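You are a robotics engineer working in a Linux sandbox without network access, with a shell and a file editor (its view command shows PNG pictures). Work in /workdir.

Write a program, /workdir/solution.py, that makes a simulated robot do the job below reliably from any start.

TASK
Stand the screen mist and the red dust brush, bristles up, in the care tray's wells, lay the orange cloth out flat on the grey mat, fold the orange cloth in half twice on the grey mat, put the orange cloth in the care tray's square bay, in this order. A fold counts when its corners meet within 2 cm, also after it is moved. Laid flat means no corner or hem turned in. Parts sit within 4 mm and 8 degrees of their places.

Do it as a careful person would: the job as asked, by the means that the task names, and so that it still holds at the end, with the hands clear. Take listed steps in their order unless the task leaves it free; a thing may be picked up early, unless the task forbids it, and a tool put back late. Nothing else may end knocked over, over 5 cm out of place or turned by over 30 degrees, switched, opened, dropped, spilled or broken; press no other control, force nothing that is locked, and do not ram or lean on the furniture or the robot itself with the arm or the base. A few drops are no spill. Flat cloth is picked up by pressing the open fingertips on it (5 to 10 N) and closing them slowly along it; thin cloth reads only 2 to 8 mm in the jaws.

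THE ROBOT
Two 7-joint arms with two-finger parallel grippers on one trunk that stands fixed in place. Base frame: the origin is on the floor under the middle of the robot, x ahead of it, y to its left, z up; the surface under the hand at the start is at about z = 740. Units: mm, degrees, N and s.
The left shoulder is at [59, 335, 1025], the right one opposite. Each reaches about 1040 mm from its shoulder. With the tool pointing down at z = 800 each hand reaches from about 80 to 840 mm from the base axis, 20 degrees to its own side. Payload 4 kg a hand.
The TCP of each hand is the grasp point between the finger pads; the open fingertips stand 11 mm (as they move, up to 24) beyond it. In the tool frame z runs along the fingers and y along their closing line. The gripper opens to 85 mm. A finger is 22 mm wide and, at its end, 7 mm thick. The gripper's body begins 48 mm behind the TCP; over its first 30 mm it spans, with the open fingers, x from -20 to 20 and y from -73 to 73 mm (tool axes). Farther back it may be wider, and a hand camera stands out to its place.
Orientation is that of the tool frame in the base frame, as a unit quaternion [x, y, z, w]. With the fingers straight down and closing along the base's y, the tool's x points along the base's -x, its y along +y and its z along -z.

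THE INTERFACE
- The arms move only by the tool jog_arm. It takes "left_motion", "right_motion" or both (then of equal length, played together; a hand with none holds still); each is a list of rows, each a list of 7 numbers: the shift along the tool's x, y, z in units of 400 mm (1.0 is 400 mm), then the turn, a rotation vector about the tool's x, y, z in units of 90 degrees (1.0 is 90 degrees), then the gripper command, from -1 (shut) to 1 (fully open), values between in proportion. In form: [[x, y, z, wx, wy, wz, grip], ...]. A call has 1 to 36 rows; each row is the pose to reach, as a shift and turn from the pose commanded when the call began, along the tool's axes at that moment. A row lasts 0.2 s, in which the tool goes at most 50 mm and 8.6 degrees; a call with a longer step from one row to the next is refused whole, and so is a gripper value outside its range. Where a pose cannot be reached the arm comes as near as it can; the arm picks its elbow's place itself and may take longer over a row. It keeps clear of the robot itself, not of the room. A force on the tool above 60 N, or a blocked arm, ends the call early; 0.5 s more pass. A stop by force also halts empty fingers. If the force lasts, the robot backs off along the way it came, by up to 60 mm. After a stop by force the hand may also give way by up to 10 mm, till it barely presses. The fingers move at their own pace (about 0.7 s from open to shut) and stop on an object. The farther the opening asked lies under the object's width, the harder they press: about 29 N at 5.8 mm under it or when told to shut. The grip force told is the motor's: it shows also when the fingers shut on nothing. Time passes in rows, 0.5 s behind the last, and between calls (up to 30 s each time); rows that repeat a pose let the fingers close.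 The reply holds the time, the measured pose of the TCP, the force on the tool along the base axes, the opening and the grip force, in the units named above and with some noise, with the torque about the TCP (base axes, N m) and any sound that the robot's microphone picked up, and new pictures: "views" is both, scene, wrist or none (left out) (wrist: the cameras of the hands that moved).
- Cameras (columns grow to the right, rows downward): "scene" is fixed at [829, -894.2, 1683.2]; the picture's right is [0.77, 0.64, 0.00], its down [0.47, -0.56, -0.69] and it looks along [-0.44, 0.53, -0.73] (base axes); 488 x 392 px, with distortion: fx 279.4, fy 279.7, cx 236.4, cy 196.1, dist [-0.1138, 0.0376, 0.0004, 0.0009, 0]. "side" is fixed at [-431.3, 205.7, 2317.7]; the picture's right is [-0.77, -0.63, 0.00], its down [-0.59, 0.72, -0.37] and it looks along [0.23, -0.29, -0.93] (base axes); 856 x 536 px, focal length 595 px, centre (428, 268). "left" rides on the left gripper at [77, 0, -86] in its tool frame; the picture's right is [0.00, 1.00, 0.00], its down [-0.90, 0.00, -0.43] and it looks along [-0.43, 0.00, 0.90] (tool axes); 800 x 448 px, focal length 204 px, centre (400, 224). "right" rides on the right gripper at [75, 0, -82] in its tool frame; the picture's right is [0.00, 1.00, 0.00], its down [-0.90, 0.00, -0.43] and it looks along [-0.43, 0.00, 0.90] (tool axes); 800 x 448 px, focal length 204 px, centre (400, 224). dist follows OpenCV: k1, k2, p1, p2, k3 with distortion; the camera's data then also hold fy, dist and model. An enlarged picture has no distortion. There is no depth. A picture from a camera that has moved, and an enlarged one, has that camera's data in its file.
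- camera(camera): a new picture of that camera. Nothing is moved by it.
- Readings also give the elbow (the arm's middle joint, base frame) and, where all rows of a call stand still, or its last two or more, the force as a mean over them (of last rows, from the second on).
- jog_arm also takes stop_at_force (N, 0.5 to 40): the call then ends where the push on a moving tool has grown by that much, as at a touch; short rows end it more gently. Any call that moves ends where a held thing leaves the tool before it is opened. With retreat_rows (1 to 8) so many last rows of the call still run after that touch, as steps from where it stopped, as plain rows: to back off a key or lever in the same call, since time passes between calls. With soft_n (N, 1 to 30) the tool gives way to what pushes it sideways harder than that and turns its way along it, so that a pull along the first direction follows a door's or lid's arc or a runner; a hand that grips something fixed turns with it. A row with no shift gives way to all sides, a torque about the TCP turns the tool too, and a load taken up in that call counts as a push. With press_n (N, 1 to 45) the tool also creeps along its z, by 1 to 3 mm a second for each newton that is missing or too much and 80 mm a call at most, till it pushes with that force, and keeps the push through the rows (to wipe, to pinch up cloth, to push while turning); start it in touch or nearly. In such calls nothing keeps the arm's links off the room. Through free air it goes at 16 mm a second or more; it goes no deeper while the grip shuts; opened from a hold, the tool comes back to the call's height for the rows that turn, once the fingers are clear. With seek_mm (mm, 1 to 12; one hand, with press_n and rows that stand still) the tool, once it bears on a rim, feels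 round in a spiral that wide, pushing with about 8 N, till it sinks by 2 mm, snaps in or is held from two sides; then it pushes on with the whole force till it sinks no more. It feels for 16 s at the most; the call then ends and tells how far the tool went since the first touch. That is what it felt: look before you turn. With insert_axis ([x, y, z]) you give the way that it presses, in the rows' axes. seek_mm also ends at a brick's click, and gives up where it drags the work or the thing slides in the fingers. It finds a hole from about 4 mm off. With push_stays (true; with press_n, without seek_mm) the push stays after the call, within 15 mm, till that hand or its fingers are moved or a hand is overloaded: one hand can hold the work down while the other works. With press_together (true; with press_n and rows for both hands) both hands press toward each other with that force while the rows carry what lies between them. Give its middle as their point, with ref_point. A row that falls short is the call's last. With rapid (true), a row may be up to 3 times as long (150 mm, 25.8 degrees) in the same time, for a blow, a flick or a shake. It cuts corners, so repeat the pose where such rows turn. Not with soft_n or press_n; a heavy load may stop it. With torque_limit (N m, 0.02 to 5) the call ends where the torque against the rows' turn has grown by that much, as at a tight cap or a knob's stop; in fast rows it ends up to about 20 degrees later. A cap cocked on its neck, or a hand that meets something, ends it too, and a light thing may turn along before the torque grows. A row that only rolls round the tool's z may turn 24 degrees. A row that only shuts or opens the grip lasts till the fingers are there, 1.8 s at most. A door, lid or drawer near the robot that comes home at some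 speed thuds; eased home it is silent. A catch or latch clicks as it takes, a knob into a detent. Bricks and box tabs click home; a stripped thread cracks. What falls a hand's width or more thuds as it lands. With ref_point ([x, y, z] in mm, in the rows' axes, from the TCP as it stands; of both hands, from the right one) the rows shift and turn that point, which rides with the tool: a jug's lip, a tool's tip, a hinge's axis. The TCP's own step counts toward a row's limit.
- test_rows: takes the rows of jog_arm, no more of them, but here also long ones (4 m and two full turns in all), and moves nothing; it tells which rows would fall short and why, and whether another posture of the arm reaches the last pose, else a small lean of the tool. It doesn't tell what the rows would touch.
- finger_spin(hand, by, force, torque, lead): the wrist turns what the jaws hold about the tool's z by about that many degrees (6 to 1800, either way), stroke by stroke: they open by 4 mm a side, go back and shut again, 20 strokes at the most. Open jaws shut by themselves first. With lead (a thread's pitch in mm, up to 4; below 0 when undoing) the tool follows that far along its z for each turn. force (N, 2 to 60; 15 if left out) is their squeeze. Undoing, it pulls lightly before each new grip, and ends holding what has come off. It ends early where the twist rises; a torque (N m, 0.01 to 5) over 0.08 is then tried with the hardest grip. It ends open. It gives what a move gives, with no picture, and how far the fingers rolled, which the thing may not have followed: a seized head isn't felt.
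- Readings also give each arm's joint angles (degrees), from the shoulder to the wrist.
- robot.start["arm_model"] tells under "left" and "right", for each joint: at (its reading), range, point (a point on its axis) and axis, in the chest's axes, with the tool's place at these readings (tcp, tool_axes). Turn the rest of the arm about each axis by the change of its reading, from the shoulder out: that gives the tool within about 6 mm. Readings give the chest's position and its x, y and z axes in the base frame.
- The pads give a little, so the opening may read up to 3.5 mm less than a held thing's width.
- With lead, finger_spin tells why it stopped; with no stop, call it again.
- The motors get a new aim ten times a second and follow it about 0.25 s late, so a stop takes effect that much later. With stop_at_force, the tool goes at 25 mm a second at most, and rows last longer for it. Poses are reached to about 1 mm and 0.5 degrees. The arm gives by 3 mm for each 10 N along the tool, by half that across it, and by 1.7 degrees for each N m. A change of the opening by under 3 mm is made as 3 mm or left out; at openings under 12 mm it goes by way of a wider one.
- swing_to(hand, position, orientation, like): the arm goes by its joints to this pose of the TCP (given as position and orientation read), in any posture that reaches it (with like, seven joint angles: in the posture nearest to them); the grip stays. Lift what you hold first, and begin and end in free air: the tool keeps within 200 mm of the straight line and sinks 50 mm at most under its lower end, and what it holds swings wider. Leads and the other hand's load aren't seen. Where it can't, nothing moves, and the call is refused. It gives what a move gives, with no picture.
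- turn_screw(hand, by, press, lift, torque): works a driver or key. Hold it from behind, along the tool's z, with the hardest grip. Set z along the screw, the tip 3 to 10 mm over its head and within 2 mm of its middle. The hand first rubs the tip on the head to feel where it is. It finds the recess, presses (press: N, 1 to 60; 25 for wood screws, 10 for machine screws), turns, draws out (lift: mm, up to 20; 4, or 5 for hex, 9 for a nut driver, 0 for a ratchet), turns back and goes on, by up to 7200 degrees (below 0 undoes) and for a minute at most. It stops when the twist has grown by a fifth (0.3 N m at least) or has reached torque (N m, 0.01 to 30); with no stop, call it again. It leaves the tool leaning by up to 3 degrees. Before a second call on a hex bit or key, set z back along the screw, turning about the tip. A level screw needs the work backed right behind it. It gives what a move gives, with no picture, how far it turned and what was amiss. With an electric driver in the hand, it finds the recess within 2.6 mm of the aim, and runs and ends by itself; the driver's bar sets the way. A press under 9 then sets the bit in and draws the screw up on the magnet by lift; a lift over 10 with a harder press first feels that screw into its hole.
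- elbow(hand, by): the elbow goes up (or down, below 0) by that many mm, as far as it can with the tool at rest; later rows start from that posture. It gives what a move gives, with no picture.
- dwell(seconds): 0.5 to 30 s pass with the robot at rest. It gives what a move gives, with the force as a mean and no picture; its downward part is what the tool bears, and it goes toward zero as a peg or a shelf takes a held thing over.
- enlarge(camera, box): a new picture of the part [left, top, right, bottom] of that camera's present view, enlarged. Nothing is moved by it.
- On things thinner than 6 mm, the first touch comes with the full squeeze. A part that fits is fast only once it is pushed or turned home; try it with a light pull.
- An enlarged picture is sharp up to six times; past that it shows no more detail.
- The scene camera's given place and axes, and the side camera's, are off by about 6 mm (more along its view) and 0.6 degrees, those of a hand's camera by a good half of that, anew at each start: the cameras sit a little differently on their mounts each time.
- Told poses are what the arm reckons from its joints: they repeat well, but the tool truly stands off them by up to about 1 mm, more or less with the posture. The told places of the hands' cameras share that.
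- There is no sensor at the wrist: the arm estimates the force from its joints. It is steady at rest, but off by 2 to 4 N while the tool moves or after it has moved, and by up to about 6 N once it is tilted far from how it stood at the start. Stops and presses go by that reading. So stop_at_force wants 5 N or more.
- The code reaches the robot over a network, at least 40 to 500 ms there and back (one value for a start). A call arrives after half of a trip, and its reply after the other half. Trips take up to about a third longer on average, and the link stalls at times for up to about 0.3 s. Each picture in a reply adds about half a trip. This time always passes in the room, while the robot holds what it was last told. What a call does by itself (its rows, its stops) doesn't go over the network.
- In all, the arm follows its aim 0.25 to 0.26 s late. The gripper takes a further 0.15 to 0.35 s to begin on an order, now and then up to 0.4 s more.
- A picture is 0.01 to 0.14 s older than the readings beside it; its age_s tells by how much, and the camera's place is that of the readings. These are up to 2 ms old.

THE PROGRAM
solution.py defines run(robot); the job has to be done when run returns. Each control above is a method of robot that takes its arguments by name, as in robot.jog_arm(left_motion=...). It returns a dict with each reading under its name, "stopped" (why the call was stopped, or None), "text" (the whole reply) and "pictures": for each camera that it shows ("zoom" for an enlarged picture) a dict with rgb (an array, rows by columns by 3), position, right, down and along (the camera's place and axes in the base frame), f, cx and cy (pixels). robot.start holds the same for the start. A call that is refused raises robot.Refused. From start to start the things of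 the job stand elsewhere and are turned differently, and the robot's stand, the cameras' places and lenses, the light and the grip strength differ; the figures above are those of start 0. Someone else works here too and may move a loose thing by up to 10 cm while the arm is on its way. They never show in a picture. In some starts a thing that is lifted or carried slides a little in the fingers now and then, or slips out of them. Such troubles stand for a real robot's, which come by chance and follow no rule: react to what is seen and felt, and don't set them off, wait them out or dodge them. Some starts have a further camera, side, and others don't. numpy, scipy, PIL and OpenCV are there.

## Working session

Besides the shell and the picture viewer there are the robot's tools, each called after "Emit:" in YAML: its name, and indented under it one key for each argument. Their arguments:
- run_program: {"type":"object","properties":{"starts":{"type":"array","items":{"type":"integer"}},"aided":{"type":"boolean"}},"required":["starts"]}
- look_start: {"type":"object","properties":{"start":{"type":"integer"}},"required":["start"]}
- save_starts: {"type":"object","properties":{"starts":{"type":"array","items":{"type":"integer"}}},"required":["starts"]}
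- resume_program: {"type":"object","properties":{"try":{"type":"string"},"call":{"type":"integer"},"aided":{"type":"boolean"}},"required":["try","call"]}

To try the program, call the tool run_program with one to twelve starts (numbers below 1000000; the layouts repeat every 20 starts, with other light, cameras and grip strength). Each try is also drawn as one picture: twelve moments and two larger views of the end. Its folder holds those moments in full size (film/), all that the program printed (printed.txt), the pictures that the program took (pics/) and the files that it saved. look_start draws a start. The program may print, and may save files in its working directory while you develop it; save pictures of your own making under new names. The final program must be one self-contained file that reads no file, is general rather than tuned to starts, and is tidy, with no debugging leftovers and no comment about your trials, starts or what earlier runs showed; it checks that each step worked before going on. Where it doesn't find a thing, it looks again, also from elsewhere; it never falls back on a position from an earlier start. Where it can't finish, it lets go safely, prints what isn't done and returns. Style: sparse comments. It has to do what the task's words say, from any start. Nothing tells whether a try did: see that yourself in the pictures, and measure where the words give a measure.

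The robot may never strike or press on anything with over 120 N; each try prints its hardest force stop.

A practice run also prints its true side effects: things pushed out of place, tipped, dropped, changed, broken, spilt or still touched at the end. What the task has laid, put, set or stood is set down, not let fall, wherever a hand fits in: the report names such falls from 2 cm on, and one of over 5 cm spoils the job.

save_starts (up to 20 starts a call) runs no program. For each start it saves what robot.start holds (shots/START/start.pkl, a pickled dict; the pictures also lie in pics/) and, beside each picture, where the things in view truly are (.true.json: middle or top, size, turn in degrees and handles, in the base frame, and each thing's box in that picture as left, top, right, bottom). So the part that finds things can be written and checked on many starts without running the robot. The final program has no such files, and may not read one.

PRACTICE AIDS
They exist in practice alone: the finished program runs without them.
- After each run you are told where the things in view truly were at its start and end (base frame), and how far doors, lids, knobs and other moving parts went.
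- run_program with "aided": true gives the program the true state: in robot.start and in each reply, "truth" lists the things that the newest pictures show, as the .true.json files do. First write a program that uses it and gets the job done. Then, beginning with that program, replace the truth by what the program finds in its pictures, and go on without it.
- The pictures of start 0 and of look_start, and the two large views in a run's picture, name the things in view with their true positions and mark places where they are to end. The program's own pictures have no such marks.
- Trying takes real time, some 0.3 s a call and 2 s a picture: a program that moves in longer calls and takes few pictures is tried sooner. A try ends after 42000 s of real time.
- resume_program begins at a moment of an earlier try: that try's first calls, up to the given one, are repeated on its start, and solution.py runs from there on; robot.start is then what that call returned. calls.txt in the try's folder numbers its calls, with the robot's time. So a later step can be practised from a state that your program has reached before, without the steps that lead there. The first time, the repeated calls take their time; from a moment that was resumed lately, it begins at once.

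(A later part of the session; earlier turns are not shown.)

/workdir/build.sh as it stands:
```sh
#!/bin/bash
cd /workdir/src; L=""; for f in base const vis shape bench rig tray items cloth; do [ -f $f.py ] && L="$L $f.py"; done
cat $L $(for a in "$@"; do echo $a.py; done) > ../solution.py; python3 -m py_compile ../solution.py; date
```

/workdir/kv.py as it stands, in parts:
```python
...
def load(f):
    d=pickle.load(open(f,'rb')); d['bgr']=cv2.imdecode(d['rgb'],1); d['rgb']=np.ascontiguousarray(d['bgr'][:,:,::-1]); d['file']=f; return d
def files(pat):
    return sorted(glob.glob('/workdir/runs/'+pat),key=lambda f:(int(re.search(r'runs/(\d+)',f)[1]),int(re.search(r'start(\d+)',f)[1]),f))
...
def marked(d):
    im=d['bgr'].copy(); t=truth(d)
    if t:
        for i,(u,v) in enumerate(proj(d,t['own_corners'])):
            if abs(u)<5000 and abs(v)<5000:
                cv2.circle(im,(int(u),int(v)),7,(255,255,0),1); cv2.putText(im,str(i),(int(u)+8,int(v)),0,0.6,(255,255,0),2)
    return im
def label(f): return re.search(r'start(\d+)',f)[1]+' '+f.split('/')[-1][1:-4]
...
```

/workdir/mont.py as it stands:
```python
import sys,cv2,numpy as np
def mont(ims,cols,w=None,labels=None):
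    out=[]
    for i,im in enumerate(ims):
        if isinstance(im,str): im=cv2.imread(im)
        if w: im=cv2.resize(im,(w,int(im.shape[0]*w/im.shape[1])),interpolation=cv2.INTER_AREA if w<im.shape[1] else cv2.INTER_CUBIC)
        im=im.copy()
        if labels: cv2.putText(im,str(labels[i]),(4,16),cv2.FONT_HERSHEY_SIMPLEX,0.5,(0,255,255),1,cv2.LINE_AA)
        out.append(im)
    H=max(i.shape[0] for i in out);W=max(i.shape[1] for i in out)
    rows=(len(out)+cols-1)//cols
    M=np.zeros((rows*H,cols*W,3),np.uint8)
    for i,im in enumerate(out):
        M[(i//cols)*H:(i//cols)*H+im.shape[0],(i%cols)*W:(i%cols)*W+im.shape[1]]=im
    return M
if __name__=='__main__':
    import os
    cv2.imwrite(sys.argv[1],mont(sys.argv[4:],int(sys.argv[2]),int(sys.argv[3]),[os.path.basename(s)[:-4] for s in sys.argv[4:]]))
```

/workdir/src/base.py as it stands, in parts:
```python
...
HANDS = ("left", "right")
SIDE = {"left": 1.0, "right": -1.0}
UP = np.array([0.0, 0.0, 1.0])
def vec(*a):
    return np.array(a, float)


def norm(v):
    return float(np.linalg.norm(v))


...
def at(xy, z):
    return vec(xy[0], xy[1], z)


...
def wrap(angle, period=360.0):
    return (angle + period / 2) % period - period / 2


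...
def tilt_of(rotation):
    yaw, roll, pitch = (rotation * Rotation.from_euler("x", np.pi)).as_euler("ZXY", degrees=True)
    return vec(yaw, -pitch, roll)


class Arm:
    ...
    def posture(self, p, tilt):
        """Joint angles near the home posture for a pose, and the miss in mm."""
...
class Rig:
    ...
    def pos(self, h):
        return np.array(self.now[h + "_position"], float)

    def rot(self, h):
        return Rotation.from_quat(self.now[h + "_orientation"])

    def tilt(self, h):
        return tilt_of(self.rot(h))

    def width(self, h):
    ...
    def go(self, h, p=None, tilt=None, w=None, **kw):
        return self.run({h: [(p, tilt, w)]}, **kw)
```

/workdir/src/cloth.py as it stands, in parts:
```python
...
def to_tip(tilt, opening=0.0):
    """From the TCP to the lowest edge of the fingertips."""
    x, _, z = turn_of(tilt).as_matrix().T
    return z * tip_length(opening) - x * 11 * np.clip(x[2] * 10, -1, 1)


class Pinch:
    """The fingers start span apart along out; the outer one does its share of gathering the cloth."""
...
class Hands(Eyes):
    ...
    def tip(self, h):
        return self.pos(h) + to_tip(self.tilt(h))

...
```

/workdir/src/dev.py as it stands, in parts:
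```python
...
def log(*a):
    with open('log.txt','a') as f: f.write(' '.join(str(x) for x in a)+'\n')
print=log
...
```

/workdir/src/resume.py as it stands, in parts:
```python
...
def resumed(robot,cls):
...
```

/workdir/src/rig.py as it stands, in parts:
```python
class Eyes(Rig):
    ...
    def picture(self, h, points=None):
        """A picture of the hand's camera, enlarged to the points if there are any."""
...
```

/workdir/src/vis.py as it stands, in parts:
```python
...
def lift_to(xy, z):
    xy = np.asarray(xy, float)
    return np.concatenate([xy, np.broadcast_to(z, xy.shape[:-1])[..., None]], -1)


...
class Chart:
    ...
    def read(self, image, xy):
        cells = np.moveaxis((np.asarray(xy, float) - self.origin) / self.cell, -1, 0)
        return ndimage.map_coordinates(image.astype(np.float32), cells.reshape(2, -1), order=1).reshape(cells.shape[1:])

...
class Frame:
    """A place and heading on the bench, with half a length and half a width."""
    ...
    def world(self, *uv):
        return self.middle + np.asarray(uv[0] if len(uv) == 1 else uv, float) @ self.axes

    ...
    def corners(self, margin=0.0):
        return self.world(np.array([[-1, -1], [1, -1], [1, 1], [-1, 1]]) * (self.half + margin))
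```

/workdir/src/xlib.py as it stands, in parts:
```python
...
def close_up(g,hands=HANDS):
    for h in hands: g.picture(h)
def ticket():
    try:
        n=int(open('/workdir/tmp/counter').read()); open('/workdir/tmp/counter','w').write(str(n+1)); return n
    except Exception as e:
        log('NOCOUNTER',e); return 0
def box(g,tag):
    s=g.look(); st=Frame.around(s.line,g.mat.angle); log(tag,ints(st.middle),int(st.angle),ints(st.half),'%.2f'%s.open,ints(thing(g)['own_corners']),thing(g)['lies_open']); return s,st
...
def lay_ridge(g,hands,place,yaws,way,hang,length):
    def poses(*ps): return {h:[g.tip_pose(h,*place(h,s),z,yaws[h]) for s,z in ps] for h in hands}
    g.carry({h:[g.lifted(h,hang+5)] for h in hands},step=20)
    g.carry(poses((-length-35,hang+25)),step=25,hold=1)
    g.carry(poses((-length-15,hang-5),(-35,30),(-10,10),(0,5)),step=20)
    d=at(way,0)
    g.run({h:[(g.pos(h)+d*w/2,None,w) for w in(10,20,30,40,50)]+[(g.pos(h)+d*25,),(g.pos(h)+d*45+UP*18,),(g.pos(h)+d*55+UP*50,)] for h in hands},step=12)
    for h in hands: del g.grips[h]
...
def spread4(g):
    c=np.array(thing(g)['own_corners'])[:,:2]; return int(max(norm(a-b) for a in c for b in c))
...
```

View /workdir/tmp/a.png

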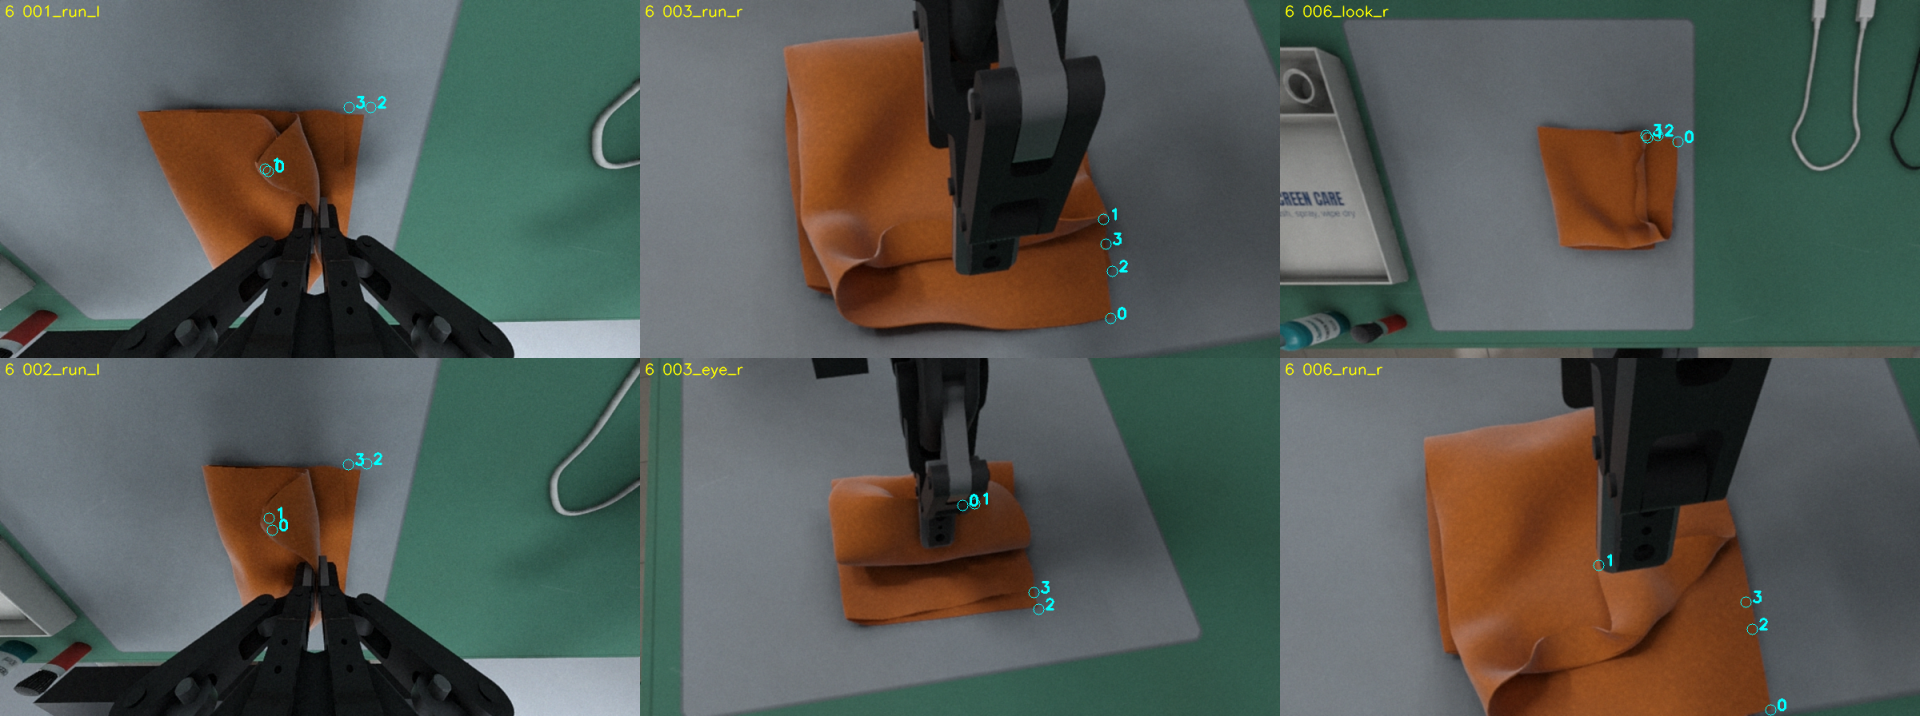

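```bash
cd /workdir; grep -n "" runs/013_start6/calls.txt | sed -n 94,98p; cat >> src/xlib.py <<'EOF'
def level_pose(g,k,z,t): return at(k.start,g.z+z)-to_tip(t,k.span),t,k.span
def ridge2(g,st,inset=6,pull=20,back=8,pitch=30,span=56,cin=10,far_pitch=0):
    """st: strip with its open edge near; left hand near, right hand far"""
    X,Y=st.axes; hu=st.half[0]
    kf=Pinch(st.world(-hu+inset,0),Y,span); tf=vec(st.angle,pitch,0)
    kd=Pinch(st.world(hu-55,0),Y,span); kc=Pinch(st.world(hu-cin,0),Y,span); tc=vec(st.angle,far_pitch,0)
    away=at(st.world(-hu-60,60),g.z+110)
    log('A',g.run({'left':[(away,tf,span)],'right':[level_pose(g,kd,90,tc)]}))
    g.run({'right':[level_pose(g,kd,30,tc),level_pose(g,kd,7,tc)]},step=25)
    g.run({'right':[(None,)]*4+[(g.pos('right')+at(X,0)*pull,)]},step=4,hold=1,press_n=5,push_stays=True)
    log('B',g.run({'left':[level_pose(g,kf,40,tf),level_pose(g,kf,20,tf)]},step=30))
    g.picture('left',lift_to(Frame(st.world(-hu,0),0,(60,90)).corners(),g.z))
    g.go('left',*level_pose(g,kf,4,tf),step=10)
    g.run({'left':[(None,)]},hold=4,press_n=9,push_stays=True)
    g.run({'right':[(g.pos('right')-at(X,0)*back,)]},step=4,hold=1,press_n=5)
    g.run({'right':[(g.pos('right')+UP*20,),level_pose(g,kc,22,tc),level_pose(g,kc,7,tc)]},step=20)
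    g.run({h:[(None,)] for h in HANDS},hold=3,press_n=9)
    g.picture('left',lift_to(Frame(st.world(-hu,0),0,(60,90)).corners(),g.z))
    g.run({h:[(g.pos(h),None,w) for w in np.linspace(span,0,10)[1:]] for h in HANDS},hold=3,press_n=9)
    for h,k in(('left',kf),('right',kc)): g.grips[h]=(k,90)
    g.run({h:[(g.pos(h)+UP*40,)] for h in HANDS},step=12,hold=1); close_up(g)
    return {'left':kf,'right':kc},{'left':tf,'right':tc}
def lay2(g,st,ks,ts,hang=125,end=60):
    def poses(*ps): return {h:[(at(ks[h].start+st.axes[1]*v,g.z+z)-to_tip(ts[h]),ts[h]) for v,z in ps] for h in HANDS}
    g.run(poses((0,hang+5)),step=20); g.run(poses((end-hang-35,hang+25)),step=25,hold=1); close_up(g,['left'])
    g.run(poses((end-hang-15,hang-5),(end-35,30),(end-10,10),(end,5)),step=20); close_up(g,['left'])
    d=at(st.axes[1],0)
    g.run({h:[(g.pos(h)+d*w/2,None,w) for w in(10,20,30,40,50)]+[(g.pos(h)+d*25,),(g.pos(h)+d*45+UP*18,),(g.pos(h)+d*55+UP*50,)] for h in HANDS},step=12)
    g.grips={}
    g.run({'left':[(g.pos('left')+vec(-20,60,80),)],'right':[(g.pos('right')+vec(0,-160,80),)]})
EOF
cat > src/exp12.py <<'EOF'

def run(robot):
    g=resumed(robot,Cloth); m=g.mat; n=ticket(); log('TICKET',n)
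    g.grips={h:None for h in HANDS}
    w=norm(g.tip('left')-g.tip('right')); yaws={h:m.angle+90*np.sign(g.tilt(h)[0]) for h in HANDS}
    lay_ridge(g,HANDS,lambda h,s:(90+s,SIDE[h]*w/2),yaws,m.axes[0],120,120)
    s,st=box(g,'FOLD1')
    ks,ts=ridge2(g,st)
    lay2(g,st,ks,ts)
    s,sq=box(g,'FOLD2'); log('SPREAD',spread4(g))
EOF
./build.sh dev resume xlib exp12 guard
```

```text
94:94 204.9 s camera
95:95 206.9 s jog_arm
96:96 208.5 s jog_arm
97:97 211.5 s jog_arm
98:98 214.5 s jog_arm
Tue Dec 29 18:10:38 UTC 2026
```

Emit:
resume_program:
  try: "013_start6"
  call: 95
  aided: true

```text
start 6: the program ran to its end; ended at 256 s after 32 calls; force stops 0; side effects: none; picture: runs/022_start6/film.png
truly, at the start (base frame, mm): screen mist middle [343.0, 343.0, 785.0], turned -81.0 degrees; red dust brush middle [344.0, 250.0, 768.0], turned -147.0 degrees; orange cloth middle [411.0, -296.0, 762.0], its own corners [[423.0, -301.0, 741.0], [411.0, -393.0, 741.0], [399.0, -279.0, 807.0], [459.0, -199.0, 741.0]], 24% lying open; grey mat top [518.0, 5.0, 740.0], turned -90.0 degrees; care tray's square bay top [507.0, 315.0, 744.0], turned -90.0 degrees; care tray middle [538.0, 315.0, 755.0], turned -90.0 degrees; white charging lead middle [617.0, -360.0, 742.0]
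truly, at the end (base frame, mm): screen mist middle [343.0, 343.0, 785.0], turned -81.0 degrees; red dust brush middle [344.0, 250.0, 768.0], turned -147.0 degrees; orange cloth middle [548.0, 19.0, 752.0], its own corners [[471.0, -33.0, 741.0], [491.0, -24.0, 741.0], [482.0, -37.0, 743.0], [484.0, -53.0, 745.0]], 24% lying open; grey mat top [518.0, 5.0, 740.0], turned -90.0 degrees; care tray's square bay top [507.0, 315.0, 744.0], turned -90.0 degrees; care tray middle [538.0, 315.0, 755.0], turned -90.0 degrees; white charging lead middle [617.0, -360.0, 742.0]
```

```bash
cd /workdir; for r in 022; do tail -n +3 runs/${r}_start6/log.txt | grep -v -e enla -e came | cut -c1-230; done; python3 kv.py 3 640 '022_start6/k*ridge2*' '022_start6/k*close*' '022_start6/k*look_r.pkl'
```

```text
TICKET 2
#1 207.7s/187 jog_ carry<lay_ridge | l [536,140,889] [-90,0,0] w2.0 F[-1,1,0] | r [536,-129,888] [90,0,0] w2.0 F[0,-1,-2] C[[573,153,744],[503,153,741],[497,-144,741],[567,-131,741]] 0.3
#2 209.3s/203 jog_ carry<lay_ridge | l [452,138,908] [-90,0,0] w2.0 F[0,-1,-1] | r [452,-130,909] [90,0,0] w2.0 F[-2,0,-1] C[[468,150,757],[453,150,754],[443,-147,755],[446,-125,759]] 0.11
#3 212.3s/237 jog_ carry<lay_ridge | l [607,138,769] [-90,0,0] w2.0 F[0,1,1] | r [607,-130,768] [90,0,0] w2.0 F[-1,0,0] C[[481,151,741],[477,151,742],[477,-147,741],[481,-134,741]] 0.49
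#4 215.5s/257 jog_ lay_ridge | l [663,138,820] [-90,0,0] w50.4 F[0,0,1] | r [662,-130,819] [90,0,0] w50.4 F[-1,0,-2] C[[485,151,741],[481,151,742],[479,-146,741],[483,-134,741]] 0.51
#5 219.1s/265 jog_ look<box | l [428,144,1060] [0,8,0] w85.1 F[0,-1,1] | r [427,-186,1060] [0,8,0] w85.1 F[-1,0,-3] C[[485,151,741],[481,151,742],[479,-146,741],[483,-134,741]] 0.51
FOLD1 [552, 3] 0 [76, 150] 0.52 [[485, 151, 741], [481, 151, 742], [479, -146, 741], [483, -134, 741]] 0.51
#8 221.8s/275 jog_ ridge2 | l [416,64,849] [0,30,0] w56.3 F[0,-2,1] | r [575,4,850] [0,0,0] w56.3 F[-2,0,-1] C[[485,151,741],[481,151,742],[479,-146,741],[483,-134,741]] 0.51
A True
#9 223.2s/281 jog_ ridge2 | r [573,2,766] [-1,0,0] w56.3 F[-1,0,-1] C[[485,151,741],[481,151,742],[479,-146,741],[483,-134,741]] 0.51
#10 225.8s/305 jog_ ridge2 | r [592,4,761] [0,0,0] w56.9 F[-5,-1,6] T0.26 r0.1 C[[485,151,741],[493,148,742],[488,-139,742],[483,-134,742]] 0.52
#11 227.4s/320 jog_ ridge2 | l [482,4,782] [0,30,0] w56.3 F[-1,-3,2] C[[485,151,741],[494,148,742],[488,-139,742],[483,-134,742]] 0.52
B True
#13 228.6s/332 jog_ ridge2 | l [481,3,766] [0,30,0] w56.3 F[0,-4,1] C[[485,151,741],[494,148,742],[488,-139,742],[483,-134,742]] 0.52
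#14 230.2s/348 jog_ ridge2 | l [484,2,763] [0,30,0] w57.2 F[-4,-3,8] T0.48 r-0.4 C[[485,151,741],[494,148,742],[488,-139,742],[483,-134,742]] 0.52
#15 231.4s/360 jog_ ridge2 | r [588,2,762] [0,0,0] w56.3 F[1,0,4] T0.09 r0.2 C[[485,151,741],[493,148,742],[488,-140,742],[483,-134,742]] 0.52
#16 232.8s/375 jog_ ridge2 | r [616,3,763] [0,0,0] w56.3 F[-1,0,-1] C[[485,151,741],[493,150,742],[485,-144,742],[483,-134,741]] 0.52
#17 234.2s/391 jog_ ridge2 | l [484,1,763] [-1,30,0] w56.9 F[-4,-3,7] T0.38 r-0.4 | r [616,3,761] [0,0,0] w57.6 F[-3,-2,10] T0.00 r-0.2 C[[485,151,741],[493,150,742],[485,-144,742],[483,-134,741]] 0.52
#19 237.8s/447 jog_ ridge2 | l [486,-3,769] [0,31,-1] w5.9 F[1,-6,12] T0.25 r-0.8 | r [618,6,766] [0,0,0] w7.9 F[0,3,10] T-0.18 r0.2 C[[475,122,741],[489,126,742],[491,-124,742],[482,-122,742]] 0.39
#20 239.4s/478 jog_ ridge2 | l [484,2,802] [0,30,0] w2.3 F[0,-3,0] | r [617,2,797] [0,0,0] w2.0 F[0,0,-1] C[[477,122,741],[489,121,742],[470,-105,742],[468,-101,741]] 0.42
#23 241.4s/516 jog_ lay2 | l [480,3,896] [0,30,0] w2.3 F[-1,-2,0] | r [618,3,894] [0,0,0] w2.0 F[-1,0,-2] C[[462,24,759],[475,25,763],[483,-12,751],[478,-11,755]] 0.13
#24 243.2s/546 jog_ lay2 | l [480,-97,915] [0,30,0] w2.3 F[0,-3,1] | r [619,-97,914] [0,0,0] w2.0 F[-1,1,-2] C[[464,-76,777],[479,-61,782],[489,-104,769],[483,-104,772]] 0.13
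#26 247.1s/607 jog_ lay2 | l [480,60,774] [0,31,-1] w3.2 F[2,-7,6] | r [620,60,776] [0,0,0] w2.0 F[-4,-7,10] C[[467,-38,741],[488,-24,741],[477,-38,743],[479,-54,744]] 0.22
#28 251.1s/642 jog_ lay2 | l [479,117,821] [0,30,0] w50.4 F[0,-4,1] | r [619,119,820] [0,0,0] w50.0 F[0,0,-2] C[[471,-33,741],[491,-24,741],[482,-37,743],[484,-53,745]] 0.24
#29 252.7s/646 jog_ lay2 | l [460,178,901] [0,30,0] w50.4 F[1,-4,1] | r [619,-42,900] [0,0,0] w50.0 F[-1,0,-1] C[[471,-33,741],[491,-24,741],[482,-37,743],[484,-53,745]] 0.24
#30 255.8s/652 jog_ look<box | l [428,143,1059] [0,8,0] w85.1 F[1,0,0] | r [427,-186,1060] [0,8,0] w85.1 F[-1,-2,-1] C[[471,-33,741],[491,-24,741],[482,-37,743],[484,-53,745]] 0.24
FOLD2 [549, 16] 0 [77, 70] 0.23 [[471, -33, 741], [491, -24, 741], [482, -37, 743], [484, -53, 745]] 0.24
SPREAD 29
```

View /workdir/tmp/a.png

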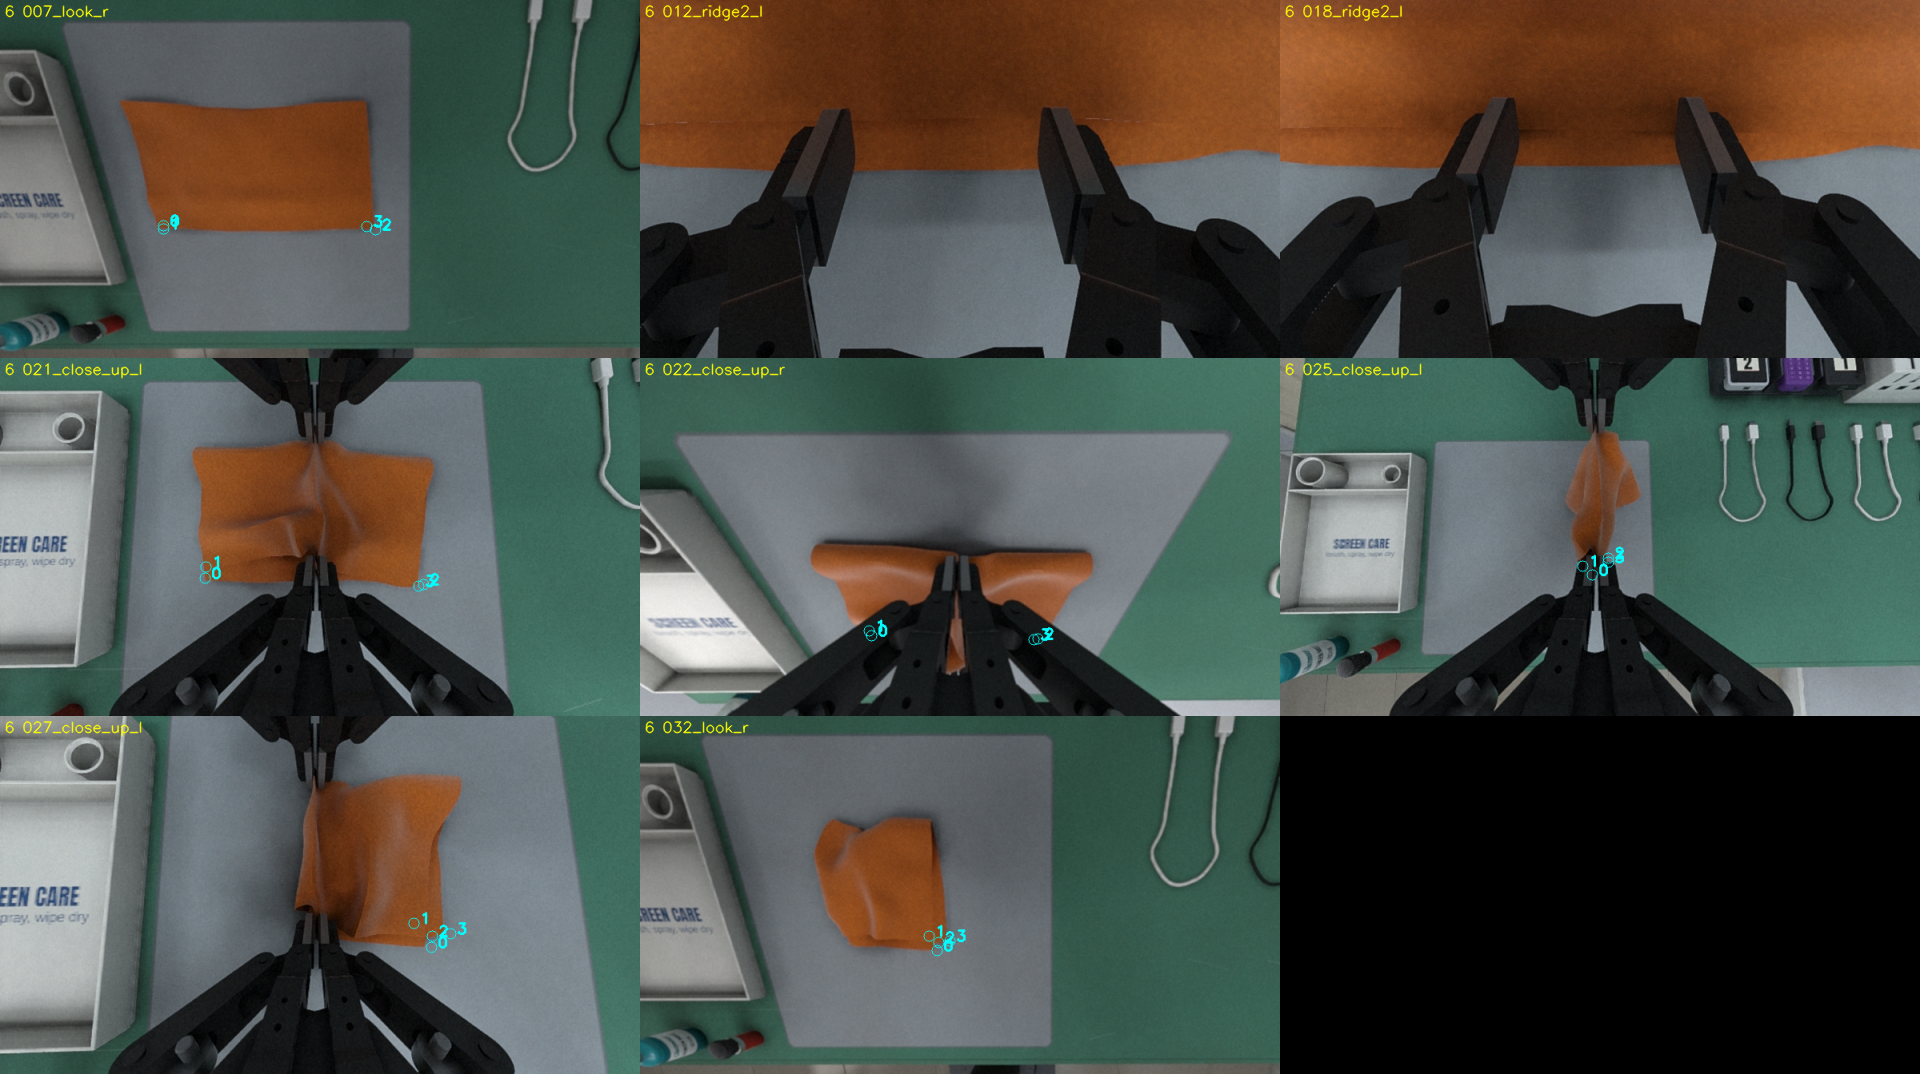

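```bash
cd /workdir; python3 - <<'EOF'
from kv import *
fs=files('022_start6/k021*')+files('022_start6/k025*')+files('022_start6/k027*')+files('022_start6/k031*')+files('022_start6/k032*')+files('022_start6/k006*')
ims=[]
for f in fs:
    d=load(f); im=marked(d); r,g,b=[d['rgb'][...,i].astype(int) for i in range(3)]
    m=(r-g>30)&(g>0.3*r); ys,xs=np.nonzero(m); cx,cy=int(np.median(xs)),int(np.median(ys)); s=150 if 'close' in f else 130
    M=np.array([[320/s,0,320-cx*320/s],[0,320/s,320-cy*320/s]])
    ims.append(cv2.warpAffine(im,M,(640,640),flags=cv2.INTER_CUBIC))
cv2.imwrite('tmp/a.png',mont(ims,3,600,[label(f) for f in fs]))
EOF
cat runs/022_start6/calls.txt | sed -n 96,130p | tr '\n' ';'
```

```text
96 207.7 s jog_arm;97 209.3 s jog_arm;98 212.3 s jog_arm;99 215.5 s jog_arm;100 219.1 s jog_arm;101 219.2 s enlarge;102 219.4 s enlarge;103 221.8 s jog_arm;104 223.2 s jog_arm;105 225.8 s jog_arm;106 227.4 s jog_arm;107 227.5 s enlarge;108 228.6 s jog_arm;109 230.2 s jog_arm;110 231.4 s jog_arm;111 232.8 s jog_arm;112 234.2 s jog_arm;113 234.3 s enlarge;114 237.8 s jog_arm;115 239.4 s jog_arm;116 239.5 s camera;117 239.7 s camera;118 241.4 s jog_arm;119 243.2 s jog_arm;120 243.3 s camera;121 247.1 s jog_arm;122 247.2 s camera;123 251.1 s jog_arm;124 252.7 s jog_arm;125 255.8 s jog_arm;126 256.0 s enlarge;127 256.1 s enlarge;
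```

View /workdir/tmp/a.png

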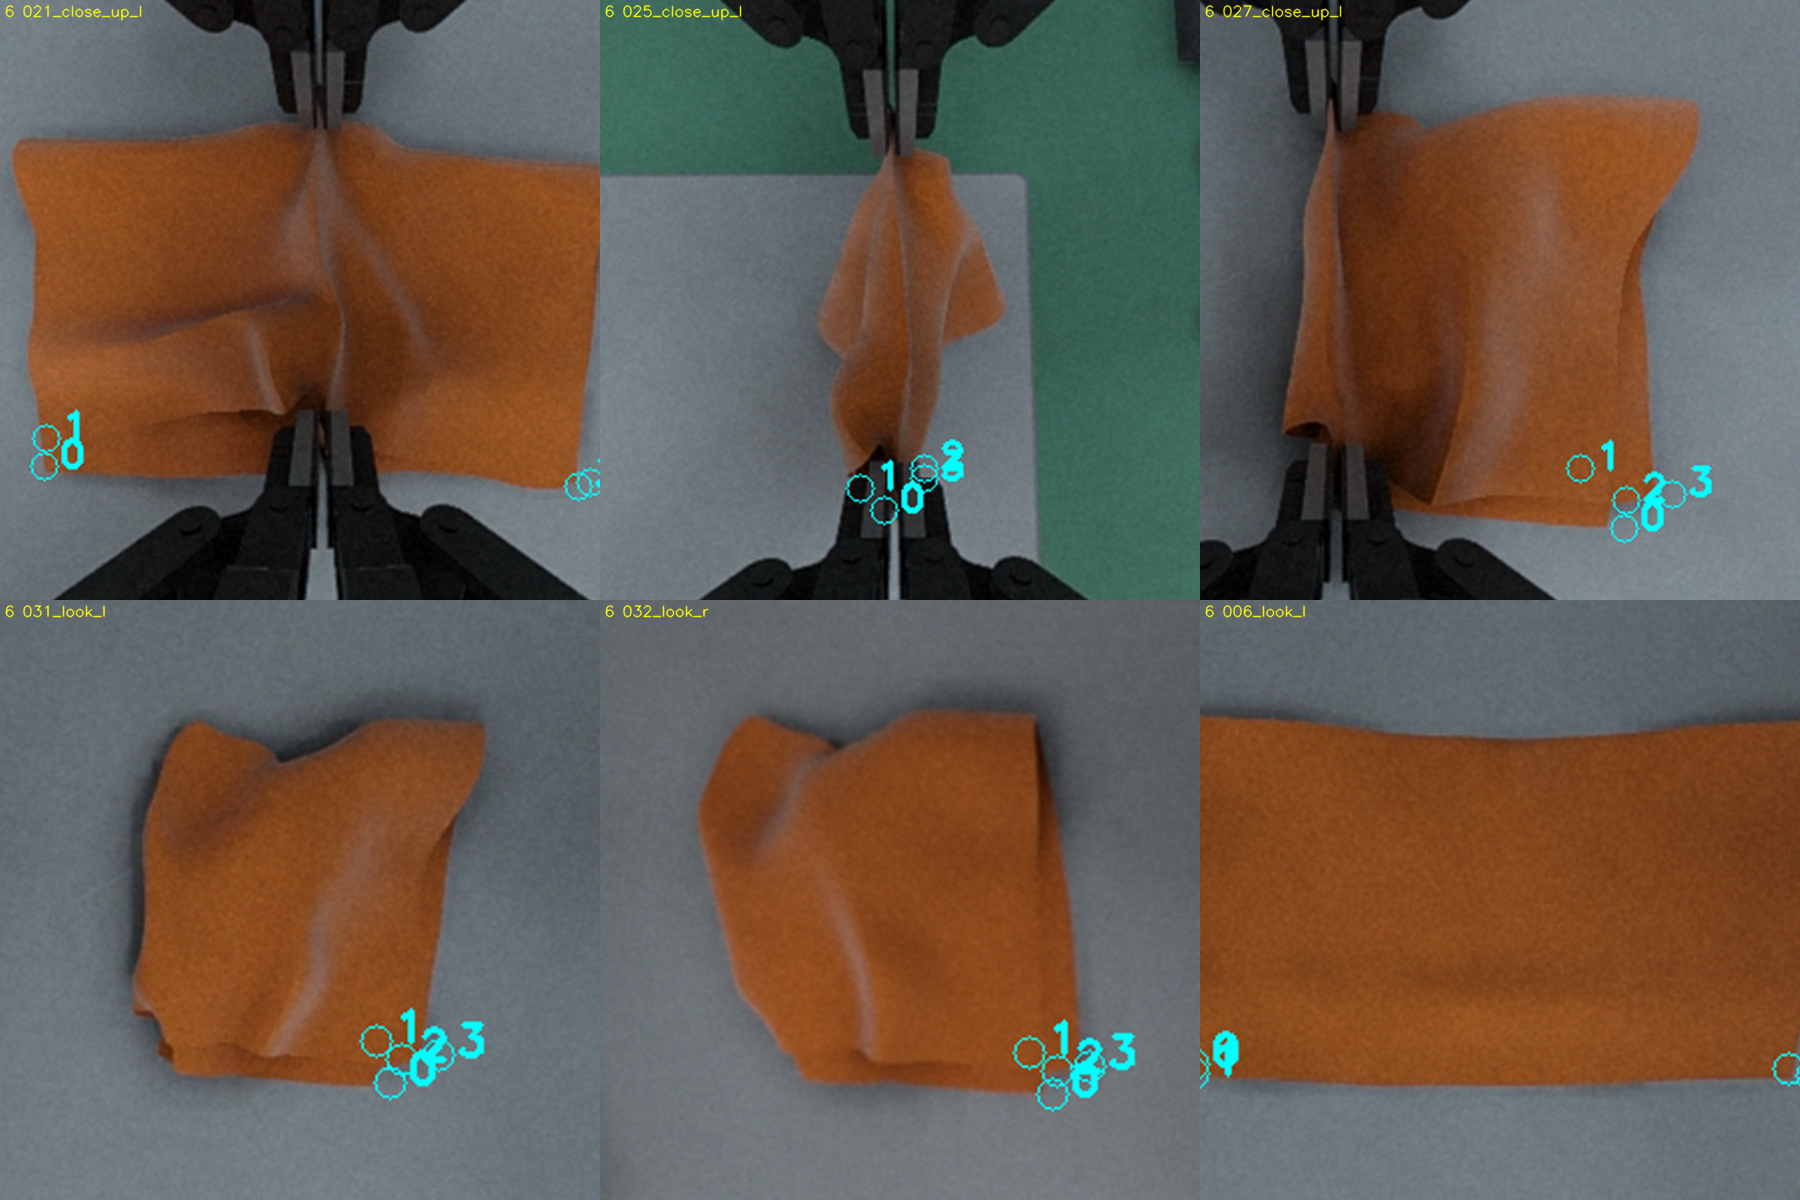

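```bash
cd /workdir; python3 - <<'EOF'
import pickle,numpy as np,runpy
s=pickle.load(open('shots/6/start.pkl','rb')); print(s['arm_model']['left']['range'],s['arm_model']['right']['range'])
ns=runpy.run_path('src/base.py'); a=ns['Arm'](s,'left'); print(a.length,a.hand_length,a.shoulder)
for t in ((0,20),(180,-20),(-180,-20),(90,0),(-90,0)): print(t,a.posture(np.array([480,0,765.]),t)[0].round())
EOF
python3 - <<'EOF'
s=open('/workdir/src/xlib.py').read()
s=s[:s.index('def level_pose')]+'''def level_pose(g,k,z,t): return at(k.start,g.z+z)-to_tip(t,k.span),t,k.span
def ridge2(g,st,inset=2,pull=18,back=20,pitch=22,pitch2=13,span=56,cin=10,far_pitch=0,bias=0,flip=True,press=10):
    """st: strip with its open edge near; left hand near, right hand far"""
    X,Y=st.axes; hu=st.half[0]
    def near(p): return vec(st.angle+180,-p,0) if flip else vec(st.angle,p,0)
    kf=Pinch(st.world(-hu+inset,bias),Y,span); tf=near(pitch)
    kd=Pinch(st.world(hu-55,bias),Y,span); kc=Pinch(st.world(hu-cin,bias),Y,span); tc=vec(st.angle,far_pitch,0)
    away=at(st.world(-hu-40,60),g.z+110)
    log('A',g.run({'left':[(away,tf,span)],'right':[level_pose(g,kd,90,tc)]}))
    g.run({'right':[level_pose(g,kd,30,tc),level_pose(g,kd,7,tc)]},step=25)
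    g.run({'right':[(None,)]*4+[(g.pos('right')+at(X,0)*pull,)]},step=4,hold=1,press_n=5,push_stays=True)
    log('B',g.run({'left':[level_pose(g,kf,40,tf),level_pose(g,kf,15,tf),level_pose(g,kf,4,tf)]},step=30))
    g.run({'left':[(None,)]},hold=4,press_n=6,push_stays=True)
    zone=lift_to(Frame(st.world(-hu,0),0,(40,70)).corners(),g.z)
    g.picture('left',zone)
    g.run({'right':[(g.pos('right')-at(X,0)*back,)]},step=4,hold=1,press_n=5)
    t2=near(pitch2)
    g.run({'left':[(g.pos('left')+to_tip(tf,span)-to_tip(t2,span),t2)]},turn=3,press_n=6,push_stays=True)
    g.run({'right':[(g.pos('right')+UP*20,),level_pose(g,kc,26,tc),level_pose(g,kc,7,tc)]},step=20)
    g.run({h:[(None,)] for h in HANDS},hold=3,press_n=press)
    g.picture('left',zone)
    g.run({h:[(g.pos(h),None,w) for w in np.linspace(span,0,10)[1:]] for h in HANDS},hold=3,press_n=press)
    for h,k in(('left',kf),('right',kc)): g.grips[h]=(k,90)
    g.run({h:[(g.pos(h)+UP*40,)] for h in HANDS},step=12,hold=1); close_up(g,['left'])
    return {'left':kf,'right':kc},{'left':t2,'right':tc}
def lay2(g,st,ks,ts,hang=125,end=50,iron=25):
    def poses(*ps): return {h:[(at(ks[h].start+st.axes[1]*v,g.z+z)-to_tip(ts[h]),ts[h]) for v,z in ps] for h in HANDS}
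    g.run(poses((0,hang+5)),step=20); g.run(poses((end-hang-35,hang+35)),step=25,hold=1); close_up(g,['left'])
    g.run(poses((end-hang-15,hang-5),(end-35,35),(end-10,15),(end,9)),step=20)
    d=at(st.axes[1],0)
    if iron: g.run({h:[(None,)]*3+[(g.pos(h)+d*iron,)] for h in HANDS},step=5,press_n=4)
    close_up(g,['left'])
    g.run({h:[(g.pos(h)+d*w/2+UP*3,None,w) for w in(10,20,30,40,50)]+[(g.pos(h)+d*25+UP*3,),(g.pos(h)+d*45+UP*18,),(g.pos(h)+d*55+UP*50,)] for h in HANDS},step=12)
    g.grips={}
    g.run({'left':[(g.pos('left')+vec(-20,60,80),)],'right':[(g.pos('right')+vec(0,-160,80),)]})
'''
open('/workdir/src/xlib.py','w').write(s)
EOF
cat > src/exp12.py <<'EOF'

def run(robot):
    g=resumed(robot,Cloth); m=g.mat; n=ticket(); log('TICKET',n)
    st=Frame((552,3),0,(76,150))
    ks,ts=ridge2(g,st)
    lay2(g,st,ks,ts)
    s,sq=box(g,'FOLD2'); log('SPREAD',spread4(g))
EOF
./build.sh dev resume xlib exp12 guard
```

```text
[[-175.0, 175.0], [-126.0, 126.0], [-175.0, 175.0], [2.0, 145.0], [-175.0, 175.0], [-117.0, 117.0], [-175.0, 175.0]] [[-175.0, 175.0], [-126.0, 126.0], [-175.0, 175.0], [2.0, 145.0], [-175.0, 175.0], [-117.0, 117.0], [-175.0, 175.0]]
735.143580384308 309.50003231017627 [  60.3  335.5 1024.8]
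(0, 20) [ 62.  46.  24. 105.  -9.  17. -39.]
(180, -20) [  35.   46.  -17.  104. -119.  -30.  -99.]
(-180, -20) [  35.   46.  -17.  104. -119.  -30.  -99.]
(90, 0) [  53.   51.   26.   88.  -27.   47. -107.]
(-90, 0) [ 27.  51. -20.  87.  21.  46.  35.]
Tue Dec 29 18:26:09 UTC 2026
```

```bash
cd /workdir; python3 - <<'EOF'
s=open('src/base.py').read()
s=s.replace('''        return tilt_of(self.rot(h))
''','''        yaw, pitch, roll = tilt_of(self.rot(h))
        return vec(wrap(yaw + 45 * SIDE[h]) - 45 * SIDE[h], pitch, roll)
''')
open('src/base.py','w').write(s)
s=open('src/xlib.py').read()
s=s.replace("vec(st.angle+180,-p,0)","vec(st.angle-180,-p,0)").replace("    log('A',g.run(","    g.go('left',at(st.world(-hu-40,160),g.z+230),tf)\n    log('A',g.run(")
open('src/xlib.py','w').write(s)
EOF
./build.sh dev resume xlib exp12 guard
```

```text
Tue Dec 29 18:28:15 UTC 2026
```

Emit:
resume_program:
  try: "022_start6"
  call: 102
  aided: true

```text
start 6: the program ran to its end; ended at 264 s after 26 calls; force stops 0; side effects: none; picture: runs/023_start6/film.png
truly, at the start (base frame, mm): screen mist middle [343.0, 343.0, 785.0], turned -81.0 degrees; red dust brush middle [344.0, 250.0, 768.0], turned -147.0 degrees; orange cloth middle [411.0, -296.0, 762.0], its own corners [[423.0, -301.0, 741.0], [411.0, -393.0, 741.0], [399.0, -279.0, 807.0], [459.0, -199.0, 741.0]], 24% lying open; grey mat top [518.0, 5.0, 740.0], turned -90.0 degrees; care tray's square bay top [507.0, 315.0, 744.0], turned -90.0 degrees; care tray middle [538.0, 315.0, 755.0], turned -90.0 degrees; white charging lead middle [617.0, -360.0, 742.0]
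truly, at the end (base frame, mm): screen mist middle [343.0, 343.0, 785.0], turned -81.0 degrees; red dust brush middle [344.0, 250.0, 768.0], turned -147.0 degrees; orange cloth middle [576.0, -59.0, 767.0], its own corners [[526.0, 24.0, 741.0], [528.0, 11.0, 743.0], [509.0, -99.0, 742.0], [498.0, -91.0, 743.0]], 20% lying open; grey mat top [518.0, 5.0, 740.0], turned -90.0 degrees; care tray's square bay top [507.0, 315.0, 744.0], turned -90.0 degrees; care tray middle [538.0, 315.0, 755.0], turned -90.0 degrees; white charging lead middle [617.0, -360.0, 742.0]
```

```bash
cd /workdir; cat > tmp/zv.py <<'EOF'
# pictures cropped round the cloth: zv.py cols width glob...
import sys; sys.path.insert(0,'/workdir')
from kv import *
fs=[]
for p in sys.argv[3:]: fs+=files(p)
fs=sorted(fs); ims=[]
for f in fs:
    d=load(f); im=marked(d); r,g,b=[d['rgb'][...,i].astype(int) for i in range(3)]
    m=(r-g>30)&(g>0.3*r); ys,xs=np.nonzero(m)
    if len(xs)<50: ims.append(cv2.resize(im,(640,480))); continue
    x0,x1=np.percentile(xs,[0.3,99.7]); y0,y1=np.percentile(ys,[0.3,99.7]); cx,cy=(x0+x1)/2,(y0+y1)/2; s=max((x1-x0)/2,(y1-y0)/2*4/3)*1.15+15
    M=np.array([[320/s,0,320-cx*320/s],[0,320/s,240-cy*320/s]])
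    ims.append(cv2.warpAffine(im,M,(640,480),flags=cv2.INTER_CUBIC))
cv2.imwrite('/workdir/tmp/a.png',mont(ims,int(sys.argv[1]),int(sys.argv[2]),[label(f) for f in fs]))
EOF
r=023; tail -n +3 runs/${r}_start6/log.txt | grep -v -e enla -e came | cut -c1-230; python3 tmp/zv.py 3 520 $r'_start6/k*ridge2*' $r'_start6/k*close*' $r'_start6/k*look_r.pkl'
```

```text
TICKET 3
#1 224.7s/138 jog_ ridge2 | l [436,163,970] [-180,-22,0] w85.1 F[-1,-3,1] C[[485,151,741],[481,151,742],[479,-146,741],[483,-134,741]] 0.51
#2 226.7s/143 jog_ ridge2 | l [436,62,850] [-180,-22,0] w56.3 F[0,-2,1] | r [574,3,850] [0,0,0] w56.3 F[0,-1,-2] C[[485,151,741],[481,151,742],[479,-146,741],[483,-134,741]] 0.51
A True
#3 228.1s/146 jog_ ridge2 | r [573,3,767] [0,0,0] w56.3 F[0,0,-1] C[[485,151,741],[481,151,742],[479,-146,741],[483,-134,741]] 0.51
#4 230.7s/163 jog_ ridge2 | r [590,4,762] [0,0,0] w56.9 F[-4,-1,6] T0.07 r0.2 C[[485,151,741],[491,148,742],[487,-139,742],[483,-134,741]] 0.52
#5 232.3s/176 jog_ ridge2 | l [481,3,766] [-180,-22,0] w56.3 F[-1,-3,0] C[[485,151,741],[492,148,742],[487,-139,742],[483,-134,742]] 0.52
B True
#6 233.9s/187 jog_ ridge2 | l [483,2,763] [-180,-22,1] w56.9 F[-2,-2,6] T-0.19 r0.7 C[[485,151,741],[492,148,742],[487,-139,742],[483,-134,742]] 0.52
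#8 235.8s/201 jog_ ridge2 | r [574,3,762] [0,1,0] w56.9 F[4,1,5] T-0.05 r0.2 C[[485,151,741],[488,151,742],[483,-145,741],[483,-134,741]] 0.52
#9 237.3s/212 jog_ ridge2 | l [486,3,763] [-180,-17,0] w56.9 F[-2,-2,5] T-0.09 r-0.1 C[[485,151,741],[488,151,742],[483,-145,741],[483,-134,741]] 0.52 !! left hand out of reach,approached as far as the arm can: row 3 (row 3: the a
#10 238.9s/223 jog_ ridge2 | r [615,3,762] [0,-1,0] w56.3 F[0,0,1] C[[485,151,741],[488,151,742],[483,-145,741],[483,-134,741]] 0.52
#11 240.3s/234 jog_ ridge2 | l [486,0,762] [-180,-17,0] w57.6 F[-3,-3,9] T0.07 r0.3 | r [615,3,761] [0,-1,0] w57.2 F[-2,-3,9] T0.27 r-0.1 C[[485,151,741],[488,151,742],[483,-145,741],[483,-134,741]] 0.52
#13 244.5s/274 jog_ ridge2 | l [487,-4,768] [-180,-17,1] w11.2 F[1,-2,3] T-0.25 r1.0 | r [617,6,766] [0,0,0] w18.4 F[0,0,0] T0.15 r0.3 C[[476,129,741],[484,126,742],[492,-130,742],[478,-123,743]] 0.41 STOP stopped in row 7 (right 
#14 246.1s/292 jog_ ridge2 | l [487,-4,807] [-180,-17,1] w0.0 F[0,-2,0] | r [617,6,806] [0,0,0] w2.0 F[-1,-1,-2] C[[478,128,741],[485,125,742],[494,-125,742],[481,-121,742]] 0.45
#16 247.3s/305 jog_ lay2 | l [486,-1,831] [-180,-16,1] w0.0 F[-1,-3,0] | r [618,5,841] [0,0,0] w2.0 F[0,1,-2] C[[491,117,741],[498,113,742],[507,-111,742],[494,-107,742]] 0.38 !! left hand out of reach,approached as far as the arm
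#17 249.8s/331 jog_ lay2 | l [485,-41,865] [-180,-15,0] w0.0 F[1,-1,1] | r [617,-51,882] [0,0,0] w2.0 F[-1,1,-1] C[[524,39,741],[526,24,742],[509,-99,741],[497,-92,742]] 0.22 !! left hand out of reach,approached as far as the arm 
#19 251.4s/350 jog_ lay2 | l [485,-56,872] [-180,-14,0] w0.0 F[0,-2,0] | r [618,-74,883] [0,0,0] w2.0 F[-1,0,-2] C[[526,23,741],[527,8,742],[510,-98,741],[498,-92,742]] 0.21 !! left hand out of reach,approached as far as the arm c
#20 253.6s/374 jog_ lay2 | l [486,-31,862] [-180,-14,0] w0.0 F[0,-2,0] T-0.28 r0.2 | r [618,-50,864] [0,0,0] w2.0 F[-2,-1,0] T0.46 r-0.1 C[[526,24,741],[528,11,743],[510,-98,742],[498,-92,743]] 0.2
#22 256.8s/395 jog_ lay2 | l [487,24,912] [-180,-14,0] w50.0 F[0,-1,0] | r [618,5,915] [0,0,0] w50.4 F[0,0,-1] C[[526,24,741],[528,11,743],[509,-99,742],[498,-91,743]] 0.2
#23 258.4s/398 jog_ lay2 | l [466,85,991] [-180,-14,0] w50.0 F[-1,-2,0] | r [618,-156,995] [0,0,0] w50.4 F[-1,0,-3] C[[526,24,741],[528,11,743],[509,-99,742],[498,-91,743]] 0.2
#24 264.0s/410 jog_ look<box | l [427,143,1060] [0,8,0] w84.8 F[1,-1,-1] | r [428,-186,1059] [0,8,0] w85.1 F[0,0,-1] C[[526,24,741],[528,11,743],[509,-99,742],[498,-91,743]] 0.2
FOLD2 [577, -54] -16 [74, 62] 0.19 [[526, 24, 741], [528, 11, 743], [509, -99, 742], [498, -91, 743]] 0.2
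SPREAD 124
```

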